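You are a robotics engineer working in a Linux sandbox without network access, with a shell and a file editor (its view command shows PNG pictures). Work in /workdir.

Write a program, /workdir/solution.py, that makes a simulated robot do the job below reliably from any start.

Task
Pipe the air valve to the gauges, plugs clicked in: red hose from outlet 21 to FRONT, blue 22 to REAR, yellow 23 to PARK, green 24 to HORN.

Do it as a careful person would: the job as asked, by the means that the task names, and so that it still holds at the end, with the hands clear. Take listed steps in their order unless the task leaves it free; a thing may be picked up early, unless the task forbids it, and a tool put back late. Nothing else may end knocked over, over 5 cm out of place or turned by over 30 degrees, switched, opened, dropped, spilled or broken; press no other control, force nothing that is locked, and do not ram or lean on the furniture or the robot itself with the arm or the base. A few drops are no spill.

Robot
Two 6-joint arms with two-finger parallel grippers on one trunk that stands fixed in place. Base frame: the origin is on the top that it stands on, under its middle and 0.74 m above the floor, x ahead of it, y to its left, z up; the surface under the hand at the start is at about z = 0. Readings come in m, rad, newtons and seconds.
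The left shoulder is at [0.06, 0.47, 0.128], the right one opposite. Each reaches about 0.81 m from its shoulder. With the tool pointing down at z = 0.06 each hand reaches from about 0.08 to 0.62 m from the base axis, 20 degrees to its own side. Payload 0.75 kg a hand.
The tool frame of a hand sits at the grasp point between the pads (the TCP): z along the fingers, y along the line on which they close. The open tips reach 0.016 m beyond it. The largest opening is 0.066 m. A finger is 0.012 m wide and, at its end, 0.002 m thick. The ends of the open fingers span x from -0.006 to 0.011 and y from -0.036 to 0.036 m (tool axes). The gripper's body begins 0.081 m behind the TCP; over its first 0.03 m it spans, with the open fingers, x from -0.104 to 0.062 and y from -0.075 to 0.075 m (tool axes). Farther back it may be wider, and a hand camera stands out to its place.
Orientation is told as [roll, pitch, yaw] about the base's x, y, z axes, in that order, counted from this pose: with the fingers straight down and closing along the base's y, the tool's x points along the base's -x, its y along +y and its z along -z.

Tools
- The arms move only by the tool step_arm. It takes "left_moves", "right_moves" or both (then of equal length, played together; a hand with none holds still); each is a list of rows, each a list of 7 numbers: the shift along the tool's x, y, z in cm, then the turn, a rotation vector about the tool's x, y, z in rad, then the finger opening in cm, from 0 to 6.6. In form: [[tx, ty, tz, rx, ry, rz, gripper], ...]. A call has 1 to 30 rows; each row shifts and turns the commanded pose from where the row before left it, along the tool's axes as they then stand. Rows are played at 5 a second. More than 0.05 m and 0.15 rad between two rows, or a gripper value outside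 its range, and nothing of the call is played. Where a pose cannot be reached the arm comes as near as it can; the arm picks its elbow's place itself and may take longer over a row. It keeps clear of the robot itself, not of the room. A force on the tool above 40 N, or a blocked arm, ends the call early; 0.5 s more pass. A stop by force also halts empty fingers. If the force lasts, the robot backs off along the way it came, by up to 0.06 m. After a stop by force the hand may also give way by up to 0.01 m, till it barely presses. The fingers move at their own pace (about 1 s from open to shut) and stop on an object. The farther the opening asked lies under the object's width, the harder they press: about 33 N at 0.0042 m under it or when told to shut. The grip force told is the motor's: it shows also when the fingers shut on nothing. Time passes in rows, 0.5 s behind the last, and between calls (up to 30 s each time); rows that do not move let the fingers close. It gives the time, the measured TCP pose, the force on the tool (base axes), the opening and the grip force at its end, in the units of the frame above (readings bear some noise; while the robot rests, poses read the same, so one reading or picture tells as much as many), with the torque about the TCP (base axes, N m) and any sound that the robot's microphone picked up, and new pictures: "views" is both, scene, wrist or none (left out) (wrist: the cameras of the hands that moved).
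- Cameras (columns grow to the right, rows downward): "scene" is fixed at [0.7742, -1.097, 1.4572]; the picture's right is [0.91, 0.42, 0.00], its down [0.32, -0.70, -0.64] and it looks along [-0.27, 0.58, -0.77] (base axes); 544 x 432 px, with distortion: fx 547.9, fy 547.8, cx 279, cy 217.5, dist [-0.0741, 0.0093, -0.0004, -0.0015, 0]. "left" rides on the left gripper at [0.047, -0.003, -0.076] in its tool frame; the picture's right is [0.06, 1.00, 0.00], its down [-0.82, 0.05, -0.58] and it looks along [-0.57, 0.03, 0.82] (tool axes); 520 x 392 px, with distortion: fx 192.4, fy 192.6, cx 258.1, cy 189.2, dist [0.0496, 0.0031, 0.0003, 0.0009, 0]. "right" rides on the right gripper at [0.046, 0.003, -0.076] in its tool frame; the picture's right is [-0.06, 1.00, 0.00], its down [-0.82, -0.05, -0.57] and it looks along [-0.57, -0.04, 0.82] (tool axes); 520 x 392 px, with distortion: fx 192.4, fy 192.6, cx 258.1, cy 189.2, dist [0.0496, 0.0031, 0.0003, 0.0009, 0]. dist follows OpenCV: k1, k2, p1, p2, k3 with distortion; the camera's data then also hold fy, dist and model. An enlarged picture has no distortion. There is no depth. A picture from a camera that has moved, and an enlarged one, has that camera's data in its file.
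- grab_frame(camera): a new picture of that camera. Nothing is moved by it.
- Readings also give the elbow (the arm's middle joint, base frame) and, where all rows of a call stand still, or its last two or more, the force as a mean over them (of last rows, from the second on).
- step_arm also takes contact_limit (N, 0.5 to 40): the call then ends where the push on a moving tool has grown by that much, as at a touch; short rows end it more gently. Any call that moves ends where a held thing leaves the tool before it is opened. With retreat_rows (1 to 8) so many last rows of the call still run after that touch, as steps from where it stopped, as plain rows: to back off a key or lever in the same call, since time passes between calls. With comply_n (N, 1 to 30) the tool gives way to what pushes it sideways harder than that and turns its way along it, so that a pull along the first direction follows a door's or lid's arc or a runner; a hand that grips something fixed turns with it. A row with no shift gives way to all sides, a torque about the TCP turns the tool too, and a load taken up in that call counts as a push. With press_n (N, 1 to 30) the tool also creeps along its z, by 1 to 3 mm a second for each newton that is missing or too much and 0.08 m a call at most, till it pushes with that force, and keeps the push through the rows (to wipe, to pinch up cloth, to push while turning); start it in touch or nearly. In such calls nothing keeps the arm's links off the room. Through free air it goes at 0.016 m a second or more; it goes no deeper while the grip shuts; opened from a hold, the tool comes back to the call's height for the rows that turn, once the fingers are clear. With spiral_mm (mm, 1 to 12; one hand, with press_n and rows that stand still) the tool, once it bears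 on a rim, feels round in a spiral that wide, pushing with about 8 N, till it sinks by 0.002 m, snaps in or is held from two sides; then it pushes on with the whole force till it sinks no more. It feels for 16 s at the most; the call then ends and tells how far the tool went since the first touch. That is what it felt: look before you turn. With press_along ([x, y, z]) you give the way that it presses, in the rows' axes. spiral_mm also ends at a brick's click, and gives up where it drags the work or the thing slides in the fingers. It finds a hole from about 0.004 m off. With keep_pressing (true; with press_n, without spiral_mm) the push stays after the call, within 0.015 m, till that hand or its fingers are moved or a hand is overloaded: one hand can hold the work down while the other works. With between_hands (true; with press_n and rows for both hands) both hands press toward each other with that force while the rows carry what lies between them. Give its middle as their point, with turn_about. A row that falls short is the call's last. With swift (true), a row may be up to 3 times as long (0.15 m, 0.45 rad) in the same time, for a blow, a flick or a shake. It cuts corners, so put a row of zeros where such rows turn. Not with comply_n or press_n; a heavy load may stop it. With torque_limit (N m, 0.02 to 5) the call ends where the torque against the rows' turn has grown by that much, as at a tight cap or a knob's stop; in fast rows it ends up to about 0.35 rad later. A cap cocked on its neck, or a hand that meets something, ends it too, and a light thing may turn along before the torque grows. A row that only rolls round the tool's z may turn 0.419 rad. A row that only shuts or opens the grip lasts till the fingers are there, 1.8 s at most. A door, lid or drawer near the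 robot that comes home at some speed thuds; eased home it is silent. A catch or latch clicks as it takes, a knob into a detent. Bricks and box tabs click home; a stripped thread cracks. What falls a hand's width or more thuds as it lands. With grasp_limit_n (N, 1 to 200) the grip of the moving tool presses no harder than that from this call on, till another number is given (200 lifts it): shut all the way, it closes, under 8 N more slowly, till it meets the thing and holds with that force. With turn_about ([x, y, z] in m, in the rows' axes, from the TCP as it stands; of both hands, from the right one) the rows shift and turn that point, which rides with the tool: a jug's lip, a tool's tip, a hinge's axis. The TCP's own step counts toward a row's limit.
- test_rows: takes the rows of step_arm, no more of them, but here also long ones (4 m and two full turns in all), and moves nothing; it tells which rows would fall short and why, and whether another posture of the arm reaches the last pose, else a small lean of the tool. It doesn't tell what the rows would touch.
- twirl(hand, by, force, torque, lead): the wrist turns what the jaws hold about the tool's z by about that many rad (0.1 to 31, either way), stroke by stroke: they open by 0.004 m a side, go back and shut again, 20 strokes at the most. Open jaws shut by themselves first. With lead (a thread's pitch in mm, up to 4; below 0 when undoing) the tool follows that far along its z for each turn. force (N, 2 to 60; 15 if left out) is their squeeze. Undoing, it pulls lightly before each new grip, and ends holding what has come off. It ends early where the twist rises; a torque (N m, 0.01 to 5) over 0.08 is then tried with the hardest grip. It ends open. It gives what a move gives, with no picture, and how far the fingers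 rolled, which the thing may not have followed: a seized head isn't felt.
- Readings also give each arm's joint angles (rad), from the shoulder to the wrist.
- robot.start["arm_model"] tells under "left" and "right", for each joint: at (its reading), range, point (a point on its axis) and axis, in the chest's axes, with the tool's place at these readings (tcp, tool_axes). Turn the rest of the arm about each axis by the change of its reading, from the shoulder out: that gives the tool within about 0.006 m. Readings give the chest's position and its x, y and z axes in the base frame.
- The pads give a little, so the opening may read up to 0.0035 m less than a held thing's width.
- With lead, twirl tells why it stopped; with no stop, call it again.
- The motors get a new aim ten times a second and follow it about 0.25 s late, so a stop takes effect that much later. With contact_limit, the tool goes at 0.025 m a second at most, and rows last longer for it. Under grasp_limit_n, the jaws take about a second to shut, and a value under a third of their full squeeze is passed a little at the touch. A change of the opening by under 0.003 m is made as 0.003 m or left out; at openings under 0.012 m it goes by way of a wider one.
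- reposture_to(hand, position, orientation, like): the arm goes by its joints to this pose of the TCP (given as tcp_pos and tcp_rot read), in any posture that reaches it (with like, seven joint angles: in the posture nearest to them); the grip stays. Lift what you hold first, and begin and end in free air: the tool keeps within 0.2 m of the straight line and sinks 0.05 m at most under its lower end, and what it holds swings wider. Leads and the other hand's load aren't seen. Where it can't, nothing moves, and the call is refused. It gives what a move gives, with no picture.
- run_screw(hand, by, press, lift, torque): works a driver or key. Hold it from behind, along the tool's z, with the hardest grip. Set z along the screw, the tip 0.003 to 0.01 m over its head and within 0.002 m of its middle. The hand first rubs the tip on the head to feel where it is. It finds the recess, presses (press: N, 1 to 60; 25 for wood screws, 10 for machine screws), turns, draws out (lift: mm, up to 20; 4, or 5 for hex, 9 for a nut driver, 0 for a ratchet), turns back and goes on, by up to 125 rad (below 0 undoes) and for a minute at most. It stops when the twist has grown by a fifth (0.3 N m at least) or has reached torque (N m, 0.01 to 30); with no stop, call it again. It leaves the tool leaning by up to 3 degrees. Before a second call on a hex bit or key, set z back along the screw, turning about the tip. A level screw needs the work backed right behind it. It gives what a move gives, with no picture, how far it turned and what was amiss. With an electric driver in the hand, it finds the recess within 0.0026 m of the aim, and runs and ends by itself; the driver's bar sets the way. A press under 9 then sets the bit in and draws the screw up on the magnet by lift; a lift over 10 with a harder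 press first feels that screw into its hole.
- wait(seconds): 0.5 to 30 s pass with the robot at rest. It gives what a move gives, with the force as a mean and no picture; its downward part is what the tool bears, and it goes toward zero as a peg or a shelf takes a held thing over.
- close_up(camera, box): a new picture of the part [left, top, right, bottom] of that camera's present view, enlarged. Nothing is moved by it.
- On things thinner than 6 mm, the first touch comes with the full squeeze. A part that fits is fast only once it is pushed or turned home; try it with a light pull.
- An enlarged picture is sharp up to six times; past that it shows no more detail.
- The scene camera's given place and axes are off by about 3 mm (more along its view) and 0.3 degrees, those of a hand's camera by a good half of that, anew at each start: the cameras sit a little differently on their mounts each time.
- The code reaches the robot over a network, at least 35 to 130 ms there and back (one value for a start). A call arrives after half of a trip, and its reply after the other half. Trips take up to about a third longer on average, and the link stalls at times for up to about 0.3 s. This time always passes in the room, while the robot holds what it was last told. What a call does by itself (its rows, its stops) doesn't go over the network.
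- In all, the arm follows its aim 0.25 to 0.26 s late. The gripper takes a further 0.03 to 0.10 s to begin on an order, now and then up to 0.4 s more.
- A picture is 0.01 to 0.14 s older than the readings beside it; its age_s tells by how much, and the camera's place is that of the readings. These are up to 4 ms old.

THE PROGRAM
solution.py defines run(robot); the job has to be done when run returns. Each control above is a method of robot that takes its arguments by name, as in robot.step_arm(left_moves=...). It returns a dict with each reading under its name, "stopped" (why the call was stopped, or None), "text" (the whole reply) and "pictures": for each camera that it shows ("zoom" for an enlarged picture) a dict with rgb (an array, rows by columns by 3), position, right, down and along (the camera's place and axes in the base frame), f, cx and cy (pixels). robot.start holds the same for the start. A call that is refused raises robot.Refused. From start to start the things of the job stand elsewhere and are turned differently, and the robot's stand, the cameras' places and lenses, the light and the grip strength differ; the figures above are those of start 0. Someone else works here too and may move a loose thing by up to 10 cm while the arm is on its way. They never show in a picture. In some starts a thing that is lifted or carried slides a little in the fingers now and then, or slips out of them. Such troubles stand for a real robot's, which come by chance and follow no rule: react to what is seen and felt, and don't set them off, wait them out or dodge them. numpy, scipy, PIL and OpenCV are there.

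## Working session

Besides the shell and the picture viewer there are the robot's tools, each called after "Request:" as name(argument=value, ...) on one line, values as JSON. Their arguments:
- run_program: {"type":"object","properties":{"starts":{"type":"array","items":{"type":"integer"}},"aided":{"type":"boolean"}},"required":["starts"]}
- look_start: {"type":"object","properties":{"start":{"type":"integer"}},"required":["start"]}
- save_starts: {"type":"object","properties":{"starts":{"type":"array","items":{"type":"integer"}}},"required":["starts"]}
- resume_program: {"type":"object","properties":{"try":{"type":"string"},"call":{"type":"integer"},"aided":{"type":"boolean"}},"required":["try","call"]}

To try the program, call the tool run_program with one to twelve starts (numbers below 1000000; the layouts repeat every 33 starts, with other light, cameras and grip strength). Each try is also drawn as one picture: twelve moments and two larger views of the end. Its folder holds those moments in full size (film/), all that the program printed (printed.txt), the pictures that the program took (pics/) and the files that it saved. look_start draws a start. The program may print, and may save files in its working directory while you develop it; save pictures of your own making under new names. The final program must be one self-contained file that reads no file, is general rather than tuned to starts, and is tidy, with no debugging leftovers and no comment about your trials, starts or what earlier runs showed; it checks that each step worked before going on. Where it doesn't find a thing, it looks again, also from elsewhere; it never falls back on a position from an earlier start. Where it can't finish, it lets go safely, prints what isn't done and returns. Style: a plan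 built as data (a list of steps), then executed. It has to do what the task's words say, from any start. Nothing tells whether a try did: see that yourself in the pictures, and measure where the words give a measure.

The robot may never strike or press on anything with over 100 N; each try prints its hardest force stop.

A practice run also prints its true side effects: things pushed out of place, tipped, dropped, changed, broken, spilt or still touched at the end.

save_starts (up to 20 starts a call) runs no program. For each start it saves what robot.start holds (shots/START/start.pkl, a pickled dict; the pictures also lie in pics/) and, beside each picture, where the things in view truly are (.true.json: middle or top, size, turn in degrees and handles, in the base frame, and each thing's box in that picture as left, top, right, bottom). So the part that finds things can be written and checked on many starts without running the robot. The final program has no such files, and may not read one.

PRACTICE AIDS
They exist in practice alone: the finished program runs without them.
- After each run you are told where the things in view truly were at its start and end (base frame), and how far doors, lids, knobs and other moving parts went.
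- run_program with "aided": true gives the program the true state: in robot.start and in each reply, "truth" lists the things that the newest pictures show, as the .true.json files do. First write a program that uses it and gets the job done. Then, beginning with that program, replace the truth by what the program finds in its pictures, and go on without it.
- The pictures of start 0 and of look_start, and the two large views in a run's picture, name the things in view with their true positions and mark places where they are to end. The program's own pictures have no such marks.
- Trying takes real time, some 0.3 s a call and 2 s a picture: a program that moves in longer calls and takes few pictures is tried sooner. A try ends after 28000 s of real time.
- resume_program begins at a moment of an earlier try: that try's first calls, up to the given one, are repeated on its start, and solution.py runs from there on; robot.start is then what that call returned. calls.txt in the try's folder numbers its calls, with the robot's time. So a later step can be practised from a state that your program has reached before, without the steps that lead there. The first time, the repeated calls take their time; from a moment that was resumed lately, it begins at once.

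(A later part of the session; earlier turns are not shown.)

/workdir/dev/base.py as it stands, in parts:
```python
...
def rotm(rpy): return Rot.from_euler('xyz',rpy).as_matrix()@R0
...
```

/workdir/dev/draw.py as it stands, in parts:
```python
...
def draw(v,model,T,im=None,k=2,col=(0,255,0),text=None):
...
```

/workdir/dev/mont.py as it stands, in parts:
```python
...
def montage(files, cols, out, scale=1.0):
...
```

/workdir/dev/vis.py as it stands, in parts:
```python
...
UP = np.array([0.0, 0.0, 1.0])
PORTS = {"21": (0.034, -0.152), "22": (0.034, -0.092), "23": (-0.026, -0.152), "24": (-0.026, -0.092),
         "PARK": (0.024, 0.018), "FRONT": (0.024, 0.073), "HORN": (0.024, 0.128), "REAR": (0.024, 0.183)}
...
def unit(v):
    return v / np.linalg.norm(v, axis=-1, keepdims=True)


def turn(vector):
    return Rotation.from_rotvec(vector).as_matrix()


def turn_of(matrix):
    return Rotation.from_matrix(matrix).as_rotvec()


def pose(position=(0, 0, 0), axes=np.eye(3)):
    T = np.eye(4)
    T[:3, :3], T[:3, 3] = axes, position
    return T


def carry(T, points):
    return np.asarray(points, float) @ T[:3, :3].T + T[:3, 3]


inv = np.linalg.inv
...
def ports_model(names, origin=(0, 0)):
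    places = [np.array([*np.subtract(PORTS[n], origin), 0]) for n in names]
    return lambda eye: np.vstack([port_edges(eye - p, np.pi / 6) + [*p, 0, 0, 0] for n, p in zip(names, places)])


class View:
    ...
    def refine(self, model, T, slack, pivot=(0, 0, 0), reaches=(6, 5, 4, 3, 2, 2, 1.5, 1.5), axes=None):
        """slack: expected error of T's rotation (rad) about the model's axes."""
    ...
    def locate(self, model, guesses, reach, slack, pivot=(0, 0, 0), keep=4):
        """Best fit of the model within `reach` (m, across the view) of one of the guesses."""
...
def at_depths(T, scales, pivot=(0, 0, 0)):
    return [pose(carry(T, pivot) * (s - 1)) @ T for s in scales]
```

```bash
cd /workdir; cat dev/vis.py; cat dev/draw.py dev/t1.py dev/coarse.py dev/showlog.py dev/mont.py
```

```text
import cv2
import numpy as np
from scipy.spatial.transform import Rotation

MM = 0.001
UP = np.array([0.0, 0.0, 1.0])
PORTS = {"21": (0.034, -0.152), "22": (0.034, -0.092), "23": (-0.026, -0.152), "24": (-0.026, -0.092),
         "PARK": (0.024, 0.018), "FRONT": (0.024, 0.073), "HORN": (0.024, 0.128), "REAR": (0.024, 0.183)}
PD = dict(R=11.45, c=0.8, h=6.0, ring=5.1, hole=4.2)


def unit(v):
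    return v / np.linalg.norm(v, axis=-1, keepdims=True)


def turn(vector):
    return Rotation.from_rotvec(vector).as_matrix()


def turn_of(matrix):
    return Rotation.from_matrix(matrix).as_rotvec()


def pose(position=(0, 0, 0), axes=np.eye(3)):
    T = np.eye(4)
    T[:3, :3], T[:3, 3] = axes, position
    return T


def carry(T, points):
    return np.asarray(points, float) @ T[:3, :3].T + T[:3, 3]


inv = np.linalg.inv


def line(a, b, step=1.0 * MM, trim=0.6 * MM):
    length = np.linalg.norm(b - a)
    along = np.linspace(trim, length - trim, max(2, int(length / step)))[:, None]
    return np.hstack([a + along * (b - a) / length, np.tile((b - a) / length, (len(along), 1))])


def circle(radius, z, angles):
    c, s, o = np.cos(angles), np.sin(angles), np.zeros(len(angles))
    return np.column_stack([radius * c, radius * s, o + z, -s, c, o])


def hexagon(radius, z, phase=0.0):
    return circle(radius, z, phase + np.arange(6) * np.pi / 3)[:, :3]


def facing(corners, eye):
    middle = (corners + np.roll(corners, -1, 0)) / 2
    return np.sum(unit(middle * [1, 1, 0]) * unit(eye - middle), axis=1)


def flanks(radius, z0, z1, eye):
    view, half = np.arctan2(eye[1], eye[0]), np.arccos(min(1.0, radius / np.hypot(*eye[:2])))
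    sides = circle(radius, 0, np.array([view - half, view + half]))[:, :3]
    return [line(s + z0 * UP, s + z1 * UP, trim=0.3 * MM) for s in sides]


def plug_edges(eye):
    edges = []
    for radius, front, back in ((8.5 * MM, 0, -7 * MM), (8.2 * MM, -7.6 * MM, -26.5 * MM)):
        a, b = hexagon(radius, front), hexagon(radius, back)
        seen = facing(a, eye) > 0.12
        for i in range(6):
            if seen[i] or seen[i - 1]:
                edges.append(line(a[i], b[i], 1.5 * MM))
            if seen[i]:
                edges.append(line(b[i], b[(i + 1) % 6]))
                if front == 0:
                    edges.append(line(a[i], a[(i + 1) % 6]))
    edges += flanks(3.8 * MM, 2.5 * MM, 5.5 * MM, eye) + flanks(3.8 * MM, 8.2 * MM, 12 * MM, eye)
    edges += flanks(4.75 * MM, -34 * MM, -28.5 * MM, eye)
    return np.vstack(edges)


def port_edges(eye, phase):
    R, c, h = PD['R'] * MM, PD['c'] * MM, PD['h'] * MM
    top, rim, foot = hexagon(R - c, 0, phase), hexagon(R, -c, phase), hexagon(R, -h, phase)
    side = facing(rim, eye)
    rise = unit(eye)[2]
    around = np.linspace(0, 2 * np.pi, 24, endpoint=False)
    edges = [circle(PD['ring'] * MM, 0, around), circle(PD['hole'] * MM, 0, around)]
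    for i in range(6):
        outline = foot if side[i] > 0 else rim if side[i] + 0.87 * rise > 0 else top
        edges.append(line(outline[i], outline[(i + 1) % 6], 1.5 * MM, 1.0 * MM))
        if (side[i] > 0) != (side[i - 1] > 0) and rise < 0.8:
            edges.append(line(rim[i], foot[i]))
    return np.vstack(edges)


def ports_model(names, origin=(0, 0)):
    places = [np.array([*np.subtract(PORTS[n], origin), 0]) for n in names]
    return lambda eye: np.vstack([port_edges(eye - p, np.pi / 6) + [*p, 0, 0, 0] for n, p in zip(names, places)])


class View:
    def __init__(self, picture):
        self.rgb = picture["rgb"].astype(np.float32)
        self.f, self.centre = picture["f"], np.array([picture["cx"], picture["cy"]])
        axes = np.array([picture["right"], picture["down"], picture["along"]]).T
        self.camera = pose(picture["position"], Rotation.from_matrix(axes).as_matrix())
        self.size = np.array(self.rgb.shape[1::-1])
        r, g, b = cv2.split(cv2.GaussianBlur(self.rgb, (0, 0), 0.8))
        grey = (r + g + b) / 3
        self.gain = 1 / (cv2.GaussianBlur(grey, (0, 0), 12) + 25)
        self.layers = cv2.merge([grey, r - g, (r + g) / 2 - b])

    def pixels(self, points):
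        return points[..., :2] / np.maximum(points[..., 2:], 1e-3) * self.f + self.centre

    def inside(self, uv, margin=2):
        return np.all((uv >= margin) & (uv < self.size - 1 - margin), axis=-1)

    def outline(self, model, T):
        edges = model(inv(T)[:3, 3])
        points = carry(T, edges[:, :3])
        uv = self.pixels(points)
        along = self.pixels(points + 1e-4 * edges[:, 3:] @ T[:3, :3].T) - uv
        keep = self.inside(uv) & (points[:, 2] > 0.02)
        return points[keep], uv[keep], unit(along[keep] + 1e-9) @ [[0, 1], [-1, 0]], len(edges)

    def sample(self, image, uv):
        return cv2.remap(image, uv.astype(np.float32), None, cv2.INTER_LINEAR, borderMode=cv2.BORDER_REPLICATE)

    def edge_offsets(self, uv, normal, reach):
        steps = np.arange(-reach - 1.5, reach + 1.6, 0.5)
        across = uv[:, None] + steps[:, None] * normal[:, None]
        along = (normal @ [[0, 1], [-1, 0]])[:, None]
        profile = sum(self.sample(self.layers, across + k * along) for k in (-1.5, 0, 1.5)) / 3
        slope = np.linalg.norm(profile[:, 2:] - profile[:, :-2], axis=2) * self.sample(self.gain, uv[:, None])
        left, mid, right, steps = slope[:, :-2], slope[:, 1:-1], slope[:, 2:], steps[2:-2]
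        merit = np.where((mid >= left) & (mid > right), np.sqrt(mid) * np.exp(-(steps / (reach + 1)) ** 2), 0)
        at = np.arange(len(uv)), merit.argmax(1)
        bend = np.maximum(2 * mid[at] - left[at] - right[at], 1e-6)
        offset = steps[at[1]] + 0.25 * np.clip((right[at] - left[at]) / bend, -1, 1)
        return offset, np.where(merit[at] > 0, np.clip(mid[at] / 0.04 - 0.25, 0, 1), 0)

    def refine(self, model, T, slack, pivot=(0, 0, 0), reaches=(6, 5, 4, 3, 2, 2, 1.5, 1.5), axes=None):
        """slack: expected error of T's rotation (rad) about the model's axes."""
        axes = T[:3, :3] if axes is None else axes
        for reach in reaches:
            points, uv, normal, _ = self.outline(model, T)
            if len(uv) < 20:
                return T, 0.0
            offset, strength = self.edge_offsets(uv, normal, reach)
            centre = carry(T, pivot)
            push = np.column_stack([normal, -np.sum(normal * points[:, :2], 1) / points[:, 2]])
            push *= self.f / points[:, 2:]
            J = np.hstack([push, np.cross(points - centre, push) @ axes])
            drift = np.r_[0, 0, 0, turn_of(axes.T @ T[:3, :3])]
            prior = np.r_[np.full(3, 1 / 0.02), 1 / np.broadcast_to(slack, 3)] ** 2
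            step = np.zeros(6)
            for scale in (reach, reach / 2, reach / 3):
                w = strength / (1 + ((offset - J @ step) / scale) ** 2) ** 2
                step = np.linalg.solve(J.T @ (J * w[:, None]) / 4 + np.diag(prior), J.T @ (w * offset) / 4 - prior * drift)
            T = pose(centre + step[:3], turn(axes @ step[3:])) @ pose(-centre) @ T
        _, uv, normal, total = self.outline(model, T)
        if len(uv) < 20:
            return T, 0.0
        offset, strength = self.edge_offsets(uv, normal, 2)
        return T, float(np.sum(strength * np.exp(-(offset / 1.2) ** 2)) / total)

    def direction_field(self, blur):
        gx, gy = (cv2.Sobel(self.layers, cv2.CV_32F, *d, scale=1 / 8) * self.gain[..., None] for d in ((1, 0), (0, 1)))
        xx, yy, xy = (gx * gx).sum(2), (gy * gy).sum(2), (gx * gy).sum(2)
        field = cv2.merge([xx - yy, 2 * xy]) / (xx + yy + 0.03 ** 2)[..., None]
        return cv2.GaussianBlur(field, (0, 0), blur)

    def locate(self, model, guesses, reach, slack, pivot=(0, 0, 0), keep=4):
        """Best fit of the model within `reach` (m, across the view) of one of the guesses."""
        field, found = self.direction_field(1.5), []
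        for T in guesses:
            centre = carry(T, pivot)
            _, uv, normal, total = self.outline(model, T)
            if len(uv) < 20:
                continue
            span = int(np.clip(reach * self.f / centre[2], 2, 200))
            padded = cv2.copyMakeBorder(field, span, span, span, span, cv2.BORDER_CONSTANT, value=0)
            xy = np.rint(uv).astype(int)
            low, high = xy.min(0), xy.max(0) + 1
            template = np.zeros((*(high - low)[::-1], 2), np.float32)
            np.add.at(template, tuple((xy - low).T[::-1]), np.c_[normal[:, 0] ** 2 - normal[:, 1] ** 2, 2 * normal.prod(1)])
            score = cv2.matchTemplate(padded[low[1]:high[1] + 2 * span, low[0]:high[0] + 2 * span], template, cv2.TM_CCORR)
            _, best, _, at = cv2.minMaxLoc(score)
            shift = np.array([*(np.array(at) - span), 0]) * centre[2] / self.f
            found.append((best / total, pose(axes=turn(np.cross(unit(centre), unit(centre + shift)))) @ T))
        found.sort(key=lambda item: -item[0])
        fits = [self.refine(model, T, slack, pivot) for _, T in found[:keep]]
        return max(fits, key=lambda fit: fit[1], default=(guesses[0], 0.0))


def at_depths(T, scales, pivot=(0, 0, 0)):
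    return [pose(carry(T, pivot) * (s - 1)) @ T for s in scales]
from vis import *
def draw(v,model,T,im=None,k=2,col=(0,255,0),text=None):
    if im is None: im=cv2.resize(np.ascontiguousarray(v.rgb[...,::-1]).astype(np.uint8),None,fx=k,fy=k,interpolation=cv2.INTER_CUBIC)
    _,uv,n,_=v.outline(model,T)
    if len(uv):
        o,s=v.edge_offsets(uv,n,2)
        for p,oo,ss in zip(uv,o,s):
            c=col if ss>0.3 and abs(oo)<1 else (255,0,255)
            cv2.circle(im,tuple(int(round(x*16)) for x in (p+0.5)*k-0.5),int(16*0.6*k),c,-1,cv2.LINE_AA,4)
    if text: cv2.putText(im,text,(3,18),0,0.6,(0,255,255),2)
    return im
import sys,json,pickle,time; sys.path.insert(0,'/workdir/dev')
from draw import *; from mont import montage
import vis
np.set_printoptions(precision=2,suppress=True,linewidth=160)
from scipy.optimize import least_squares
fits=[];ims=[]
for run,s in (('004_start7',7),('004_start5',5)):
    L=pickle.load(open(f'runs/{run}/log.pkl','rb'))
    rig=[x for x in json.load(open(f'shots/{s}/pics/000_scene.true.json'))['things'] if x['name'].endswith('rig')][0]
    W=pose([*rig['centre'][:2],0.059],turn([0,0,np.radians(rig['yaw']-90)]))
    for k in (6,8,10,12,14,16,20,22,24,26,28,30):
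        v=View(L[k]['pic']);T=inv(v.camera)@W
        names=list(PORTS)[:4] if k<17 else list(PORTS)[4:]
        o=np.mean([PORTS[n] for n in names],0);m=ports_model(names,o);T=T@pose([*o,0])
        G=[g@pose(axes=turn([0,0,a])) for g in at_depths(T,(0.96,1,1.04)) for a in np.radians([-4,-2,0,2,4])]
        t=time.time();T2,q=v.locate(m,G,0.025,0.06)
        print(s,k,round(q,2),np.degrees(turn_of(T[:3,:3].T@T2[:3,:3])),(inv(T2)[:3,3]-inv(T)[:3,3])*1000,round(time.time()-t,2))
        ims.append(draw(v,m,T2,k=1,text=f'{s} {k} {q:.2f}'));fits.append((v,m,T2,q))
montage(ims[:12],4,'view/a.png')



ims=[]
for i in (0,4,16,6,7,8,21,22,23):
    v,m,T,q=fits[i];im=draw(v,m,T,k=4)
    for px,py in (((.03,-.03),(-.03,-.03)) if i%12<6 else ((0,0.0275),(0,0.0825 if i!=22 else -0.0275))):
        u=(v.pixels(carry(T,[px,py,0]))*4).astype(int);ims.append(cv2.getRectSubPix(im,(330,330),tuple(map(float,u))))
montage(ims,6,'view/a.png')
fits=[f for f in fits if f[3]>0.6]
for it in range(3):
    fits=[(v,m,*v.refine(m,T,0.06,reaches=(2,1.5,1.5))) for v,m,T,q in fits]
    for key in ('ring','hole','R','h','c'):
        v0=PD[key];sc=[];ds=np.arange(-0.3,0.31,0.05)*(3 if key=='h' else 1)
        for d in ds:
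            PD[key]=v0+d;sc.append(np.mean([v.refine(m,T,0.06,reaches=())[1] for v,m,T,q in fits]))
        PD[key]=float(round(v0+ds[np.argmax(sc)],2))
    print(PD,max(sc))


PORT_Z, PLUG_Z = 0.059, 0.0194
TINTS = {"red": (1.0, 0.35), "green": (-1.0, -0.1), "blue": (-0.65, 0.76), "yellow": (-0.1, -1.0)}


class Plan:
    """A view laid flat on the level plane z, as a map in the base frame (rows along x, columns along y)."""

    def __init__(self, view, camera, z, low, high, step=1.0 * MM):
        self.low, self.step, self.z = np.array(low), step, z
        x, y = np.meshgrid(*(np.arange(a, b, step) for a, b in zip(low, high)), indexing="ij")
        points = carry(inv(camera), np.dstack([x, y, np.full_like(x, z)]))
        uv = view.pixels(points)
        self.seen = view.inside(uv) & (points[..., 2] > 0.02)
        self.rgb = view.sample(cv2.GaussianBlur(view.rgb, (0, 0), 0.6), np.clip(uv, -1, 2000))
        r, g, b = cv2.split(np.log(self.rgb + 12))
        self.tint = np.dstack([r - g, b - g])
        self.lit = self.seen & (self.rgb.max(2) > 50)
import sys,pickle; sys.path.insert(0,'/workdir/dev')
from mont import *
L=pickle.load(open(sys.argv[1]+'/log.pkl','rb'))
idx=eval(sys.argv[2]) if sys.argv[2]!='all' else range(len(L))
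ims=[]
for i in idx:
    im=np.ascontiguousarray(L[i]['pic']['rgb'][...,::-1]); cv2.putText(im,f"{i} {L[i]['cam']} {L[i]['tag']}",(3,16),0,0.55,(255,0,255),2); ims.append(im)
montage(ims,int(sys.argv[3]),'/workdir/view/a.png',float(sys.argv[4]) if len(sys.argv)>4 else 1)
import sys, cv2, numpy as np
def montage(files, cols, out, scale=1.0):
    ims=[cv2.imread(f) if isinstance(f,str) else f for f in files]
    h=max(i.shape[0] for i in ims); w=max(i.shape[1] for i in ims)
    rows=(len(ims)+cols-1)//cols
    M=np.zeros((rows*h,cols*w,3),np.uint8)
    for k,i in enumerate(ims):
        r,c=divmod(k,cols); M[r*h:r*h+i.shape[0],c*w:c*w+i.shape[1]]=i
        if isinstance(files[k],str): cv2.putText(M,files[k][-28:],(c*w+3,r*h+h-6),0,0.45,(0,255,255),1)
    if scale!=1: M=cv2.resize(M,None,fx=scale,fy=scale,interpolation=cv2.INTER_AREA if scale<1 else cv2.INTER_CUBIC)
    cv2.imwrite(out,M)
if __name__=='__main__':
    montage(sys.argv[4:],int(sys.argv[2]),sys.argv[1],float(sys.argv[3]))
```

```bash
cd /workdir; cat solution.py; cat runs/006_start8/calls.txt | cut -c1-160; cat runs/006_start8/printed.txt | cut -c1-220; python dev/showlog.py runs/006_start8 all 4 0.8; cat dev/t2.py
```

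```text
import numpy as np, pickle, cv2
from scipy.spatial.transform import Rotation as Rot
np.set_printoptions(precision=4,suppress=True,linewidth=160)
R0=np.diag([-1.,1.,-1.])
def Rz(a): return Rot.from_rotvec([0,0,a]).as_matrix()
def Ry(a): return Rot.from_rotvec([0,a,0]).as_matrix()
def rotm(rpy): return Rot.from_euler('xyz',rpy).as_matrix()@R0
def tool(az,lean): return Rz(np.radians(az))@np.diag([1.,-1,-1])@Ry(np.radians(lean))
def rows_to(p0,Ra,p1,Rb,g,step=0.03,rstep=0.12):
    rv=Rot.from_matrix(Ra.T@Rb).as_rotvec()
    n=int(max(1,np.ceil(np.linalg.norm(p1-p0)/step),np.ceil(np.linalg.norm(rv)/rstep)))
    rows=[];R=Ra
    for i in range(n):
        rows.append([*(R.T@(p1-p0)/n*100),*(rv/n),g]); R=R@Rot.from_rotvec(rv/n).as_matrix()
    return [[float(x) for x in r] for r in rows]
LOG=[]
class Hand:
    def __init__(s,robot,name):
        s.robot=robot;s.name=name;s.r=robot.start;s.p,s.R=s.meas();s.g=min(6.6,s.r[name+'_width']*100)
    def meas(s): return np.array(s.r[s.name+'_tcp_pos']),rotm(s.r[s.name+'_tcp_rot'])
    def go(s,p=None,R=None,g=None,step=0.03,rstep=0.12,still=0,quiet=False,**kw):
        p=s.p if p is None else np.array(p,float);R=s.R if R is None else R
        if g is not None: s.g=g
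        rows=rows_to(s.p,s.R,p,R,s.g,step,rstep)+[[0,0,0,0,0,0,s.g]]*still
        for i in range(0,len(rows),30):
            s.r=s.robot.step_arm(**{s.name+'_moves':rows[i:i+30]},**kw)
            if s.r['stopped']: break
        s.p,s.R=p,R
        m,M=s.meas();n=s.name
        extra=[l for l in s.r['text'].split('\n') if not l.startswith(('left_','right_','chest','time_s','left joints','right joints'))]
        if not quiet: print(n,'t',s.r['time_s'],'pos',m,'err',((m-p)*1000).round(1),np.degrees(Rot.from_matrix(M@R.T).as_rotvec()).round(1),'F',s.r[n+'_wrist_force'],'w',s.r[n+'_width'],s.r[n+'_grasp_force'],s.r['stopped'],extra)
        if s.r['stopped']: s.p,s.R=m,M
        return s.r
    def shot(s,box=None,cam=None,tag=''):
        cam=cam or s.name
        r=s.robot.grab_frame(camera=cam) if box is None else s.robot.close_up(camera=cam,box=[int(b) for b in box])
        pic=list(r['pictures'].values())[0]
        LOG.append(dict(cam=cam,pic=pic,tag=tag,r={k:v for k,v in s.r.items() if k not in('pictures','arm_model')}))
        return pic
def project(pic,X):
    X=np.atleast_2d(X);C=(X-pic['position'])@np.array([pic['right'],pic['down'],pic['along']]).T
    K=np.array([[pic['f'],0,pic['cx']],[0,pic.get('fy',pic['f']),pic['cy']],[0,0,1]])
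    return cv2.projectPoints(C,np.zeros(3),np.zeros(3),K,np.array(pic.get('dist',np.zeros(5)),float))[0][:,0]
def box_at(c,w,size):
    h=w*size[1]/size[0];x=np.clip(c[0]-w/2,0,size[0]-w);y=np.clip(c[1]-h/2,0,size[1]-h)
    return [x,y,x+w,y+h]
def save(): pickle.dump(LOG,open('log.pkl','wb'))
def Rz(a): return Rot.from_rotvec([0,0,a]).as_matrix()
def Ry(a): return Rot.from_rotvec([0,a,0]).as_matrix()
LIM=np.array([[-3.05,3.05],[-1.815,1.2217],[0.035,3.1],[-3.05,3.05],[-1.8326,2.199],[-3.05,3.05]])
def fk(h,q,all=False):
    s=1 if h=='right' else -1
    p=np.array([0.06,-0.47*s,0.128]);R=Rz(s*q[0])@Ry(q[1]);e=p+R@[0.0595,0,0.3];R=R@Ry(q[2]);w=e+R@[0,0,0.3]
    R=R@Rz(s*q[3])@Ry(q[4])@Rz(s*q[5]); t=w+R@[0,0,0.1997]
    return (t,R,e,w) if all else (t,R)
def ik(h,t,R):
    s=1 if h=='right' else -1
    w=t-R[:,2]*0.1997-np.array([0.06,-0.47*s,0.128])
    az=np.arctan2(w[1],w[0]);r=np.hypot(w[0],w[1]);d=np.linalg.norm(w)
    L1=np.hypot(0.0595,0.3);L2=0.3;o=np.arctan2(0.0595,0.3)
    c=(d*d-L1*L1-L2*L2)/(2*L1*L2)
    if abs(c)>1: return None
    e=np.arccos(c); a=np.arctan2(r,w[2])-np.arctan2(L2*np.sin(e),L1+L2*np.cos(e))
    q1=a-o;q2=e+o
    M=(Rz(az)@Ry(q1+q2)).T@R
    q4=np.arccos(M[2,2]);q3=np.arctan2(M[1,2],M[0,2]);q5=np.arctan2(M[2,1],-M[2,0])
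    return np.array([s*az,q1,q2,s*q3,q4,s*q5])
def run(robot):
    H=Hand(robot,'right');p0=H.p.copy()+[0,0,0.02];R=H.R.copy()
    H.go(p0,quiet=True);D=[]
    def rec(tag):
        m,M=H.meas();D.append((tag,H.p.copy(),H.R.copy(),m,M,H.r['right_joint angles'],H.r['right_wrist_force']))
    for ax in (2,0,1):
        for d in [2,4,6,8,10,12,10,8,6,4,2,0,-2,-4,-6,-8,-10,-12,-10,-8,-6,-4,-2,0]:
            H.go(p0+np.eye(3)[ax]*d/1000,g=0,quiet=True);rec(f'{ax} {d}')
    for k in range(3):
        H.go(still=5,quiet=True);rec('wait')
    pickle.dump(D,open('fr.pkl','wb'))
1 2.0 s step_arm
2 5.5 s step_arm
3 7.5 s step_arm
4 7.6 s close_up
5 8.8 s step_arm
6 8.8 s close_up
7 9.7 s step_arm
8 9.8 s close_up
9 13.5 s step_arm
10 13.6 s close_up
11 13.7 s close_up
12 13.7 s close_up
13 14.9 s step_arm
14 16.5 s step_arm
15 16.5 s close_up
16 16.6 s close_up
17 18.8 s step_arm
18 18.8 s close_up
19 18.9 s close_up
20 22.8 s step_arm
21 22.8 s close_up
22 22.9 s close_up
23 24.7 s step_arm
24 24.7 s close_up
25 24.8 s grab_frame
26 24.9 s close_up
27 24.9 s close_up
left t 2.0 pos [0.3014 0.3489 0.2485] err [ 1.4 -1.1 -1.5] [-0.5  0.2  0.2] F [2.4, -1.0, 0.8] w 0.066 0.0 None []
right t 5.5 pos [ 0.3819 -0.2833  0.1752] err [-1.1  3.7 -3.8] [ 0.3  0.4 -0.3] F [2.2, 2.3, -0.2] w 0.036 0.0 None []
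right t 7.5 pos [ 0.3849 -0.2786  0.0925] err [2.2 0.8 4.9] [ 0.9 -0.2 -0. ] F [0.1, 0.3, 0.8] w 0.036 0.1 None []
[ 0.383  -0.2803  0.021 ] -87.95820388138957
right t 8.8 pos [ 0.3853 -0.2713  0.0625] err [2.5 1.5 4.9] [ 0.9 -0.3 -0.1] F [0.1, 0.0, 1.7] w 0.036 0.1 None []
[ 0.3836 -0.2802  0.021 ] -88.07435317964288
right t 9.7 pos [ 0.3856 -0.2702  0.0518] err [2.2 2.4 6.2] [ 1.  -0.2  0.2] F [0.6, -0.2, 1.0] w 0.036 0.0 None []
[ 0.3839 -0.2806  0.021 ] -87.71282591356535
right t 13.5 pos [ 0.3842 -0.2709  0.0264] err [ 2.8  4.6 18.8] [ 0.9 -0.3 -0.1] F [1.1, 0.9, 1.4] w 0.036 0.0 stopped in row 16 (right hand): the force on the tool changed by as much as was asked; the commanded pose now
right t 14.9 pos [ 0.3834 -0.2717  0.027 ] err [-0.8 -0.8  0.6] [-0.2  0.2 -0.2] F [-0.2, -0.7, 0.3] w 0.036 0.1 None []
right t 16.5 pos [ 0.3834 -0.2717  0.027 ] err [-0.8 -0.8  0.6] [-0.2  0.2 -0.2] F [0.3, -0.5, 0.7] w 0.0152 32.7 None []
right t 18.8 pos [ 0.3814 -0.2721  0.1386] err [-2.8 -1.2 -7.8] [-1.   1.1 -0.5] F [0.4, 1.5, -2.3] w 0.0152 33.1 None []
right t 22.8 pos [ 0.3175 -0.2191  0.1884] err [-2.1  0.3 -0.6] [-0.8  0.4  0.2] F [1.4, 1.2, -1.1] w 0.0152 32.9 None []
right t 24.7 pos [ 0.2708 -0.2291  0.1227] err [ 1.2 -1.7  1.1] [-0.4  0.4 -0.2] F [1.4, -0.5, -0.7] w 0.0152 33.1 None []
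import sys,json,pickle; sys.path.insert(0,'/workdir/dev')
from base import project; import numpy as np,cv2
import matplotlib
```

View /workdir/view/a.png

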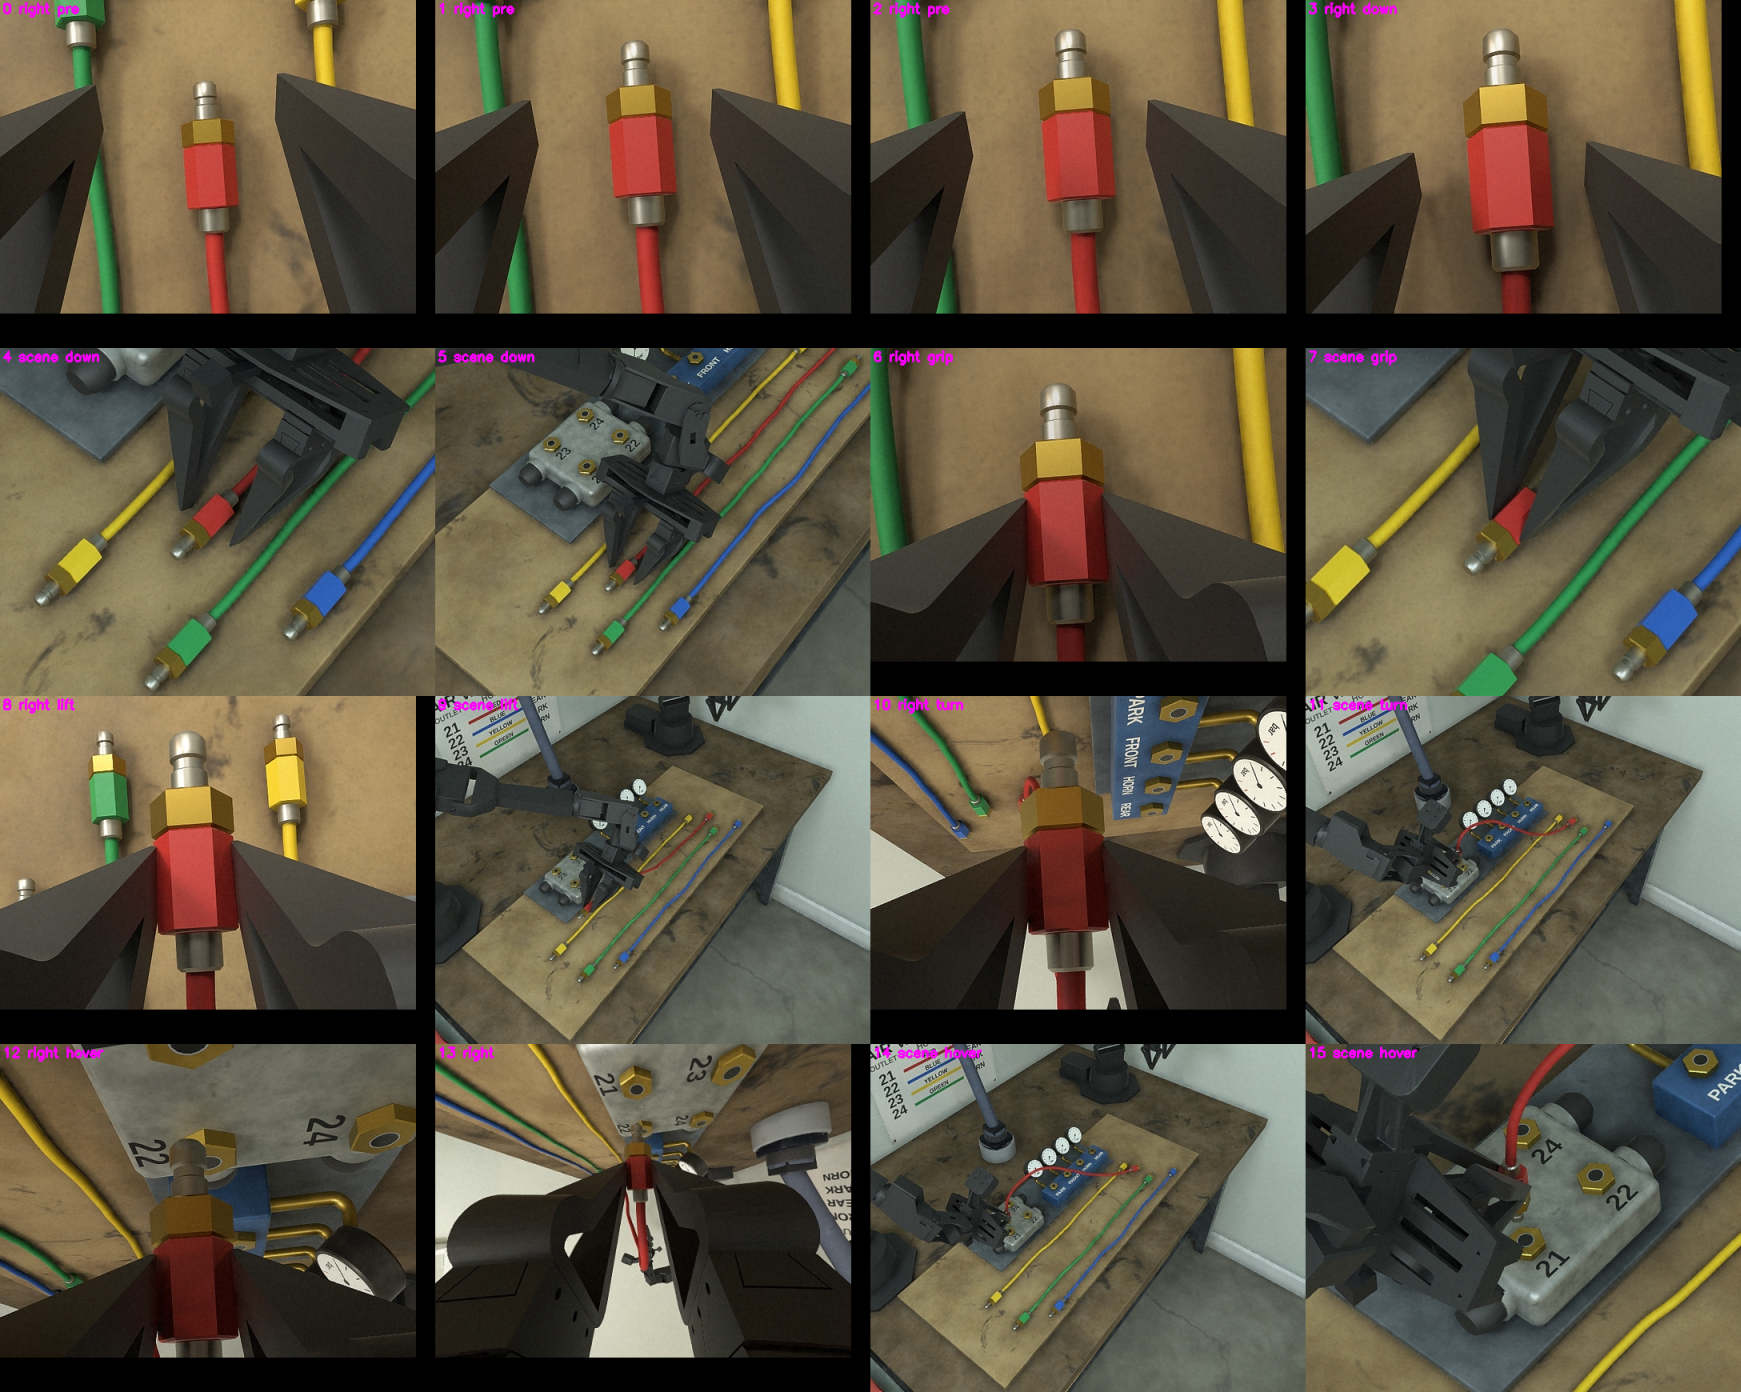

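View /workdir/start0/pics/000_scene.png

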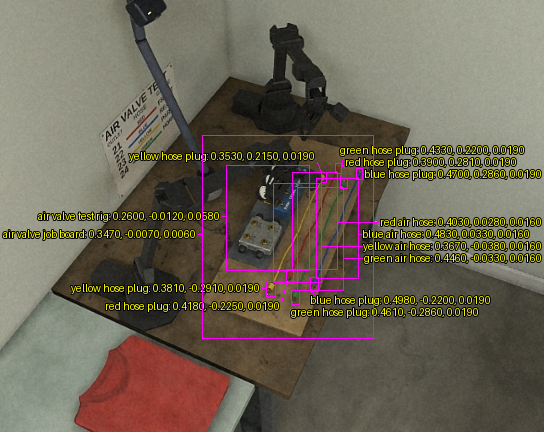

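```bash
cd /workdir; cat > dev/t3.py <<'EOF'
import sys,json,pickle,time; sys.path.insert(0,'/workdir/dev')
from draw import *; from mont import montage
from base import rotm
np.set_printoptions(precision=2,suppress=True,linewidth=160)
L=pickle.load(open('runs/006_start8/log.pkl','rb'))
def plug_pose(c,az):
    z=np.array([np.cos(az),np.sin(az),0]);x=np.cross(UP,z);y=np.cross(z,x)
    return pose(np.array(c)+0.017*z,np.array([x,y,z]).T)
W=plug_pose([0.3836,-0.2803,0.0194],np.radians(-88))
ims=[];Tc=None
for k in (0,1,2,3,6,8,10,12):
    v=View(L[k]['pic']);T=inv(v.camera)@W if k<=6 else Tc
    piv=(0,0,-0.012)
    G=[g@pose(axes=turn([0,a,0])) for g in at_depths(T,(0.92,1,1.08),piv) for a in np.radians([-4,0,4])]
    t=time.time();T2,q=v.locate(plug_edges,G,0.012 if k<=6 else 0.002,0.08,piv)
    if k==6: Tc=T2
    r=L[k]['r'];H=pose(r['right_tcp_pos'],rotm(r['right_tcp_rot']))
    P=inv(H)@v.camera@T2;B=v.camera@T2
    print(k,round(q,2),np.degrees(turn_of(T[:3,:3].T@T2[:3,:3])),'cam',T2[:3,3]*1000,'tool',P[:3,3]*1000,P[:3,2],'base',B[:3,3]*1000,B[:3,2],round(time.time()-t,2))
    ims.append(draw(v,plug_edges,T2,k=2,text=f'{k} {q:.2f}')[:,260:780])
montage(ims,4,'view/a.png',0.85)
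EOF
python dev/t3.py
```

```text
0 0.84 [-0.19  1.32 -0.85] cam [  3.49 -21.74 159.61] tool [-27.52   1.62  67.3 ] [ 0.8  -0.02  0.6 ] base [ 384.2  -297.24   22.21] [ 0.06 -1.    0.  ] 0.16
1 0.93 [-0.14  1.27 -0.93] cam [  1.76 -29.82 131.44] tool [-5.05  1.62 48.96] [ 0.8  -0.02  0.6 ] base [ 384.77 -296.82   20.39] [ 0.06 -1.    0.  ] 0.16
2 0.94 [-0.23  1.32 -0.89] cam [  1.7  -31.5  120.94] tool [ 2.55  1.74 41.15] [ 0.8  -0.02  0.6 ] base [ 384.96 -297.05   20.47] [ 0.06 -1.    0.  ] 0.18
3 0.94 [-0.16  1.33 -0.89] cam [ -1.04 -31.47  96.56] tool [16.63 -0.27 21.13] [ 0.8  -0.02  0.6 ] base [ 385.48 -296.88   19.59] [ 0.06 -1.    0.  ] 0.18
6 0.87 [-0.27  0.7  -0.77] cam [ -2.72 -30.48  97.27] tool [15.64 -1.83 21.02] [ 0.8  -0.01  0.6 ] base [ 386.1  -296.8    19.76] [ 0.05 -1.    0.  ] 0.2
8 0.87 [-0.22 -0.   -0.09] cam [ -2.71 -30.51  97.27] tool [15.91 -2.02 21.23] [ 0.8  -0.01  0.6 ] base [ 384.06 -297.65  131.69] [ 0.04 -1.    0.02] 0.16
10 0.83 [-0.63 -0.11  0.02] cam [ -2.7  -30.54  97.14] tool [15.51 -1.98 21.31] [ 0.8  -0.01  0.6 ] base [ 319.29 -212.23  162.94] [ 0.   -0.04 -1.  ] 0.15
12 0.8 [-0.7  -0.12 -0.07] cam [ -2.69 -30.52  97.15] tool [16.2  -1.9  21.05] [ 0.81 -0.01  0.59] base [ 272.55 -222.66   96.92] [ 0.   -0.04 -1.  ] 0.15
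```

View /workdir/view/a.png

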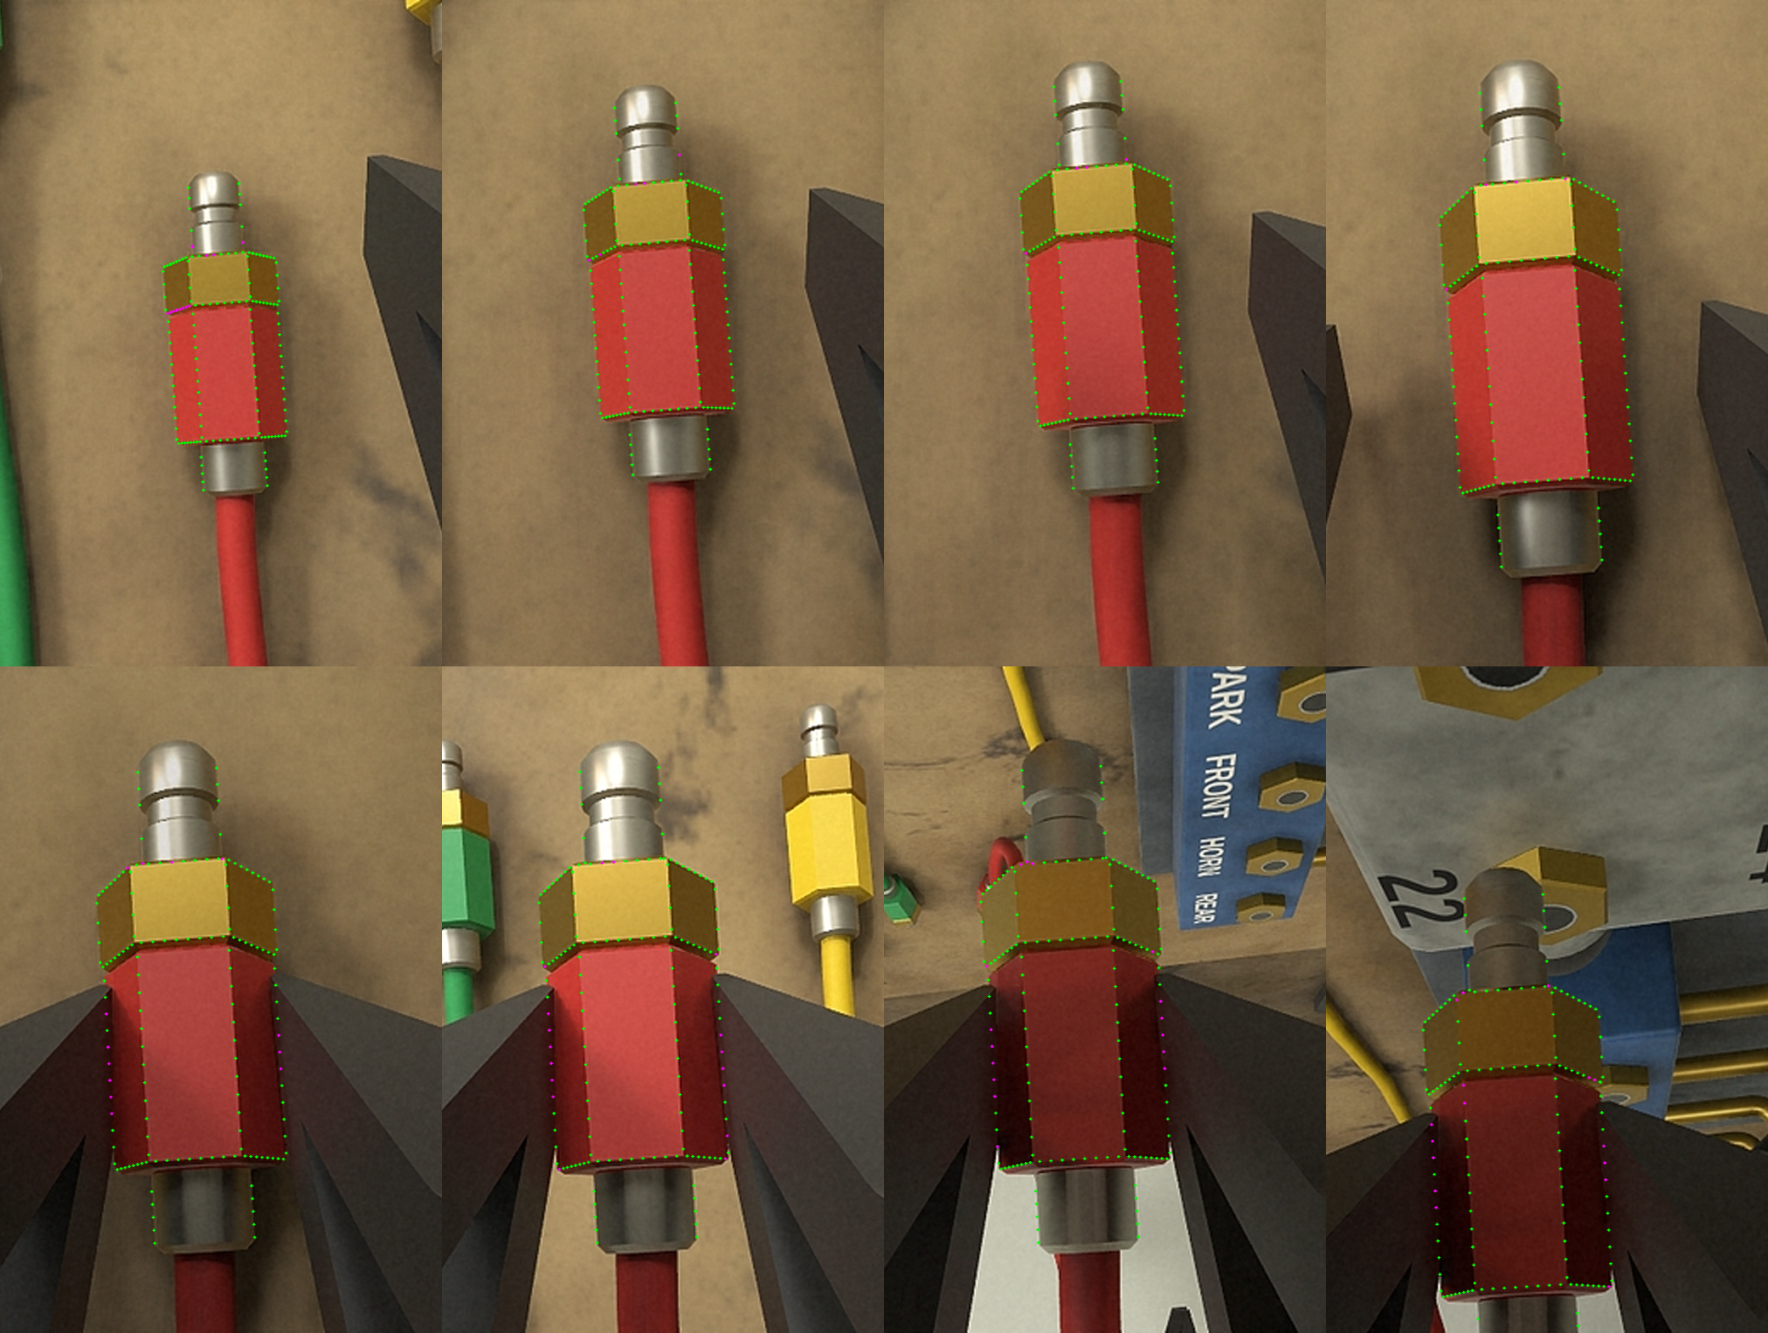

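```bash
cd /workdir; cat > dev/motion.py <<'EOF'


# ---------------------------------------------------------------- arms

SIDE = {"left": -1, "right": 1}
UPPER_ARM, FOREARM, HAND = np.array([0.0595, 0.0, 0.3]), 0.3, 0.1997
JOINT_RANGE = np.array([[-3.0, -1.77, 0.10, -3.0, -1.8, -3.0], [3.0, 1.18, 3.0, 3.0, 2.17, 3.0]])
JOINT_PLAY = np.array([6.5, 7.5, 9.0, 3.0, 3.0, 7.0]) * 1e-3


def about_z(angle):
    return turn([0, 0, angle])


def about_y(angle):
    return turn([0, angle, 0])


def tool_axes(heading, lean):
    """Fingers down with the camera toward `heading`, then swung toward the camera's side by `lean`."""
    return about_z(heading) @ np.diag([1.0, -1.0, -1.0]) @ about_y(lean)


def shoulder(side):
    return np.array([0.06, -0.47 * SIDE[side], 0.128])


def forward(side, q):
    s = SIDE[side]
    upper = about_z(s * q[0]) @ about_y(q[1])
    fore = upper @ about_y(q[2])
    axes = fore @ about_z(s * q[3]) @ about_y(q[4]) @ about_z(s * q[5])
    return pose(shoulder(side) + upper @ UPPER_ARM + FOREARM * fore[:, 2] + HAND * axes[:, 2], axes)


def inverse(side, T):
    """Joint angles for a tool pose; a pose too far away gives a straight elbow, outside JOINT_RANGE."""
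    s, upper, skew = SIDE[side], np.linalg.norm(UPPER_ARM), np.arctan2(UPPER_ARM[0], UPPER_ARM[2])
    wrist = carry(T, [0, 0, -HAND]) - shoulder(side)
    bend = np.arccos(np.clip((wrist @ wrist - upper ** 2 - FOREARM ** 2) / (2 * upper * FOREARM), -1, 1))
    swing = np.arctan2(wrist[1], wrist[0])
    lift = np.arctan2(np.hypot(*wrist[:2]), wrist[2]) - np.arctan2(FOREARM * np.sin(bend), upper + FOREARM * np.cos(bend))
    M = (about_z(swing) @ about_y(lift + bend)).T @ T[:3, :3]
    return np.array([s * swing, lift - skew, bend + skew, s * np.arctan2(M[1, 2], M[0, 2]),
                     np.arccos(np.clip(M[2, 2], -1, 1)), s * np.arctan2(M[2, 1], -M[2, 0])])


def between(A, B, share):
    axes = A[:3, :3] @ turn(share * turn_of(A[:3, :3].T @ B[:3, :3]))
    return pose(A[:3, 3] + share * (B[:3, 3] - A[:3, 3]), axes)


def apart(A, B):
    return np.linalg.norm(A[:3, 3] - B[:3, 3]), np.linalg.norm(turn_of(A[:3, :3].T @ B[:3, :3]))


class Arm:
    def __init__(self, robot, side):
        self.robot, self.side = robot, side
        self.read(robot.start)
        self.aim, self.opening = self.at, min(6.6, 100 * self.width)

    def read(self, reply):
        value = lambda name: np.array(reply[f"{self.side}_{name}"], float)
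        self.at = pose(value("tcp_pos"), Rotation.from_euler("xyz", value("tcp_rot")).as_matrix() @ np.diag([-1, 1, -1]))
        self.joints = np.delete(value("joint angles"), 2)
        self.width, self.force = float(value("width")), value("wrist_force")

    def rows(self, poses):
        rows = []
        for T in poses:
            step = inv(self.aim) @ T
            rows.append([float(v) for v in (*100 * step[:3, 3], *turn_of(step[:3, :3]), self.opening)])
            self.aim = T
        return rows

    def call(self, poses, **options):
        reply = self.robot.step_arm(**{f"{self.side}_moves": self.rows(poses)}, **options)
        self.read(reply)
        if reply["stopped"] or "press_n" in options:
            self.aim = self.at
        return reply

    def path(self, goal, step=0.03, swing=0.12):
        distance, angle = apart(self.aim, goal)
        count = int(np.ceil(max(distance / step, angle / swing, 1e-6)))
        return [between(self.aim, goal, (i + 1) / count) for i in range(count)]

    def nudge(self, goal, share=0.8):
        """Aim past the goal by the joints' play, so that their friction leaves the tool on it."""
        q, q_goal, q_aim = (inverse(self.side, T) for T in (self.at, goal, self.aim))
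        miss = q_goal - q
        lead = np.clip(q_aim - q, -1.3 * JOINT_PLAY, 1.3 * JOINT_PLAY)
        way = np.sign(miss)
        ahead = q_goal + way * np.maximum(share * JOINT_PLAY, lead * way)
        return forward(self.side, np.where(np.abs(miss) > 3e-4, ahead, q + lead))
EOF
cat > dev/e1.py <<'EOF'

import pickle
np.set_printoptions(precision=2,suppress=True,linewidth=160)
LOG=[]
def shot(robot,cam,box,tag=''):
    r=robot.close_up(camera=cam,box=[int(b) for b in box]);pic=r['pictures']['zoom'];LOG.append(dict(cam=cam,pic=pic,tag=tag));return View(pic)
def extra(r): return [l for l in r['text'].split('\n') if not l.startswith(('left_','right_','chest','time_s','left joints','right joints'))]
def run(robot):
    try: run2(robot)
    finally: pickle.dump(LOG,open('log.pkl','wb'))
OFF=np.array([0.0,0.0,0])
def run2(robot):
    A=Arm(robot,'right');A.opening=0
    print(list(robot.start.keys()))
    v=shot(robot,'right',[175,85,345,213])
    piv=(0,0,-0.012)
    mount=inv(A.at)@v.camera
    z=np.array([0.8,-0.01,0.6]);x=np.array([0,1.,0]);y=unit(np.cross(z,x));x=np.cross(y,z)
    P0=inv(mount)@pose([0.016,-0.002,0.021],np.array([x,y,unit(z)]).T)
    P,q=v.locate(plug_edges,at_depths(P0,(0.95,1,1.05),piv),0.003,0.08,piv);print('plug',q)
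    held=mount@P
    W=pose([0.2708,-0.2231,0.059],about_z(np.radians(-1.0)))
    m=ports_model(['21','22','23','24'],PORTS['21'])
    def measure(W,reach,tag=''):
        v=shot(robot,'right',[140,10,400,206],tag)
        T=inv(v.camera)@W
        G=[g@pose(axes=about_z(a)) for g in at_depths(T,(0.95,1,1.05)) for a in np.radians([-4,-2,0,2,4])] if reach>0.005 else at_depths(T,(0.98,1,1.02))
        T,q=v.locate(m,G,reach,0.06)
        P2,q2=v.refine(plug_edges,P,0.05,piv)
        rel=inv(T)@P2
        print(tag,'q',round(q,2),round(q2,2),'tip',carry(rel,[0,0,0.014])*1000,'axis',np.degrees(rel[:2,2]),'slip',(P2[:3,3]-P[:3,3])*1000,'F',A.force,'z',A.at[2,3])
        return v.camera@T,v.camera@inv(mount)
    def goal(W,H,height):
        now=H@held
        R=turn(np.cross(now[:3,2],-W[:3,2]))@now[:3,:3]
        return pose(carry(W,OFF+[0,0,height-0.014]),R)@pose([0,0,-0.028])@inv(held)
    W,H=measure(W,0.02,'first')
    for h in (0.010,0.004,0.004,0.004,0.004):
        g=goal(W,H,h)
        A.call(A.path(A.nudge(g),0.005)+[A.nudge(g)])
        print('miss',(A.at[:3,3]-g[:3,3])*1000)
        W,H=measure(W,0.004,f'h{h}')
    shot(robot,'scene',[120,130,280,257],'hover')
    for pn in (6,15,25):
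        r=A.call([A.aim]*10,press_n=pn,press_along=[float(c) for c in held[:3,2]])
        print(pn,r['time_s'],r['stopped'],extra(r))
        W,H=measure(W,0.004,f'press{pn}')
        shot(robot,'scene',[120,130,280,257],'press')
EOF
cat dev/vis.py dev/motion.py dev/e1.py > solution.py; python - <<'EOF'
import sys,pickle; sys.path.insert(0,'/workdir')
from solution import *
import json
e=[]
for s in range(33):
    st=pickle.load(open(f'shots/{s}/start.pkl','rb'))
    class R: start=st
    for side in SIDE:
        a=Arm(R,side);e.append([*apart(forward(side,a.joints),a.at),np.abs(inverse(side,a.at)-a.joints).max()])
print(np.max(e,0)*1000)
print([x for x in json.load(open('shots/8/pics/000_scene.true.json'))['things'] if x['name'].endswith('rig')])
EOF
```

```text
[0.91 4.3  3.98]
[{'name': 'air valve test rig', 'centre': [0.233, -0.068, 0.058], 'size': [0.45, 0.14, 0.091], 'yaw': 91.0, 'tilt': 0, 'foot_top_z': [0.012, 0.103], 'box': [150, 176, 304, 314]}]
```

```bash
cd /workdir; sed -i 's/W=pose(\[0.2708,-0.2231,0.059\],about_z(np.radians(-1.0)))/W=pose([0.2697,-0.2194,0.059],about_z(np.radians(1.0)))/' dev/e1.py; cat dev/vis.py dev/motion.py dev/e1.py > solution.py
```

```text
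(no output)
```

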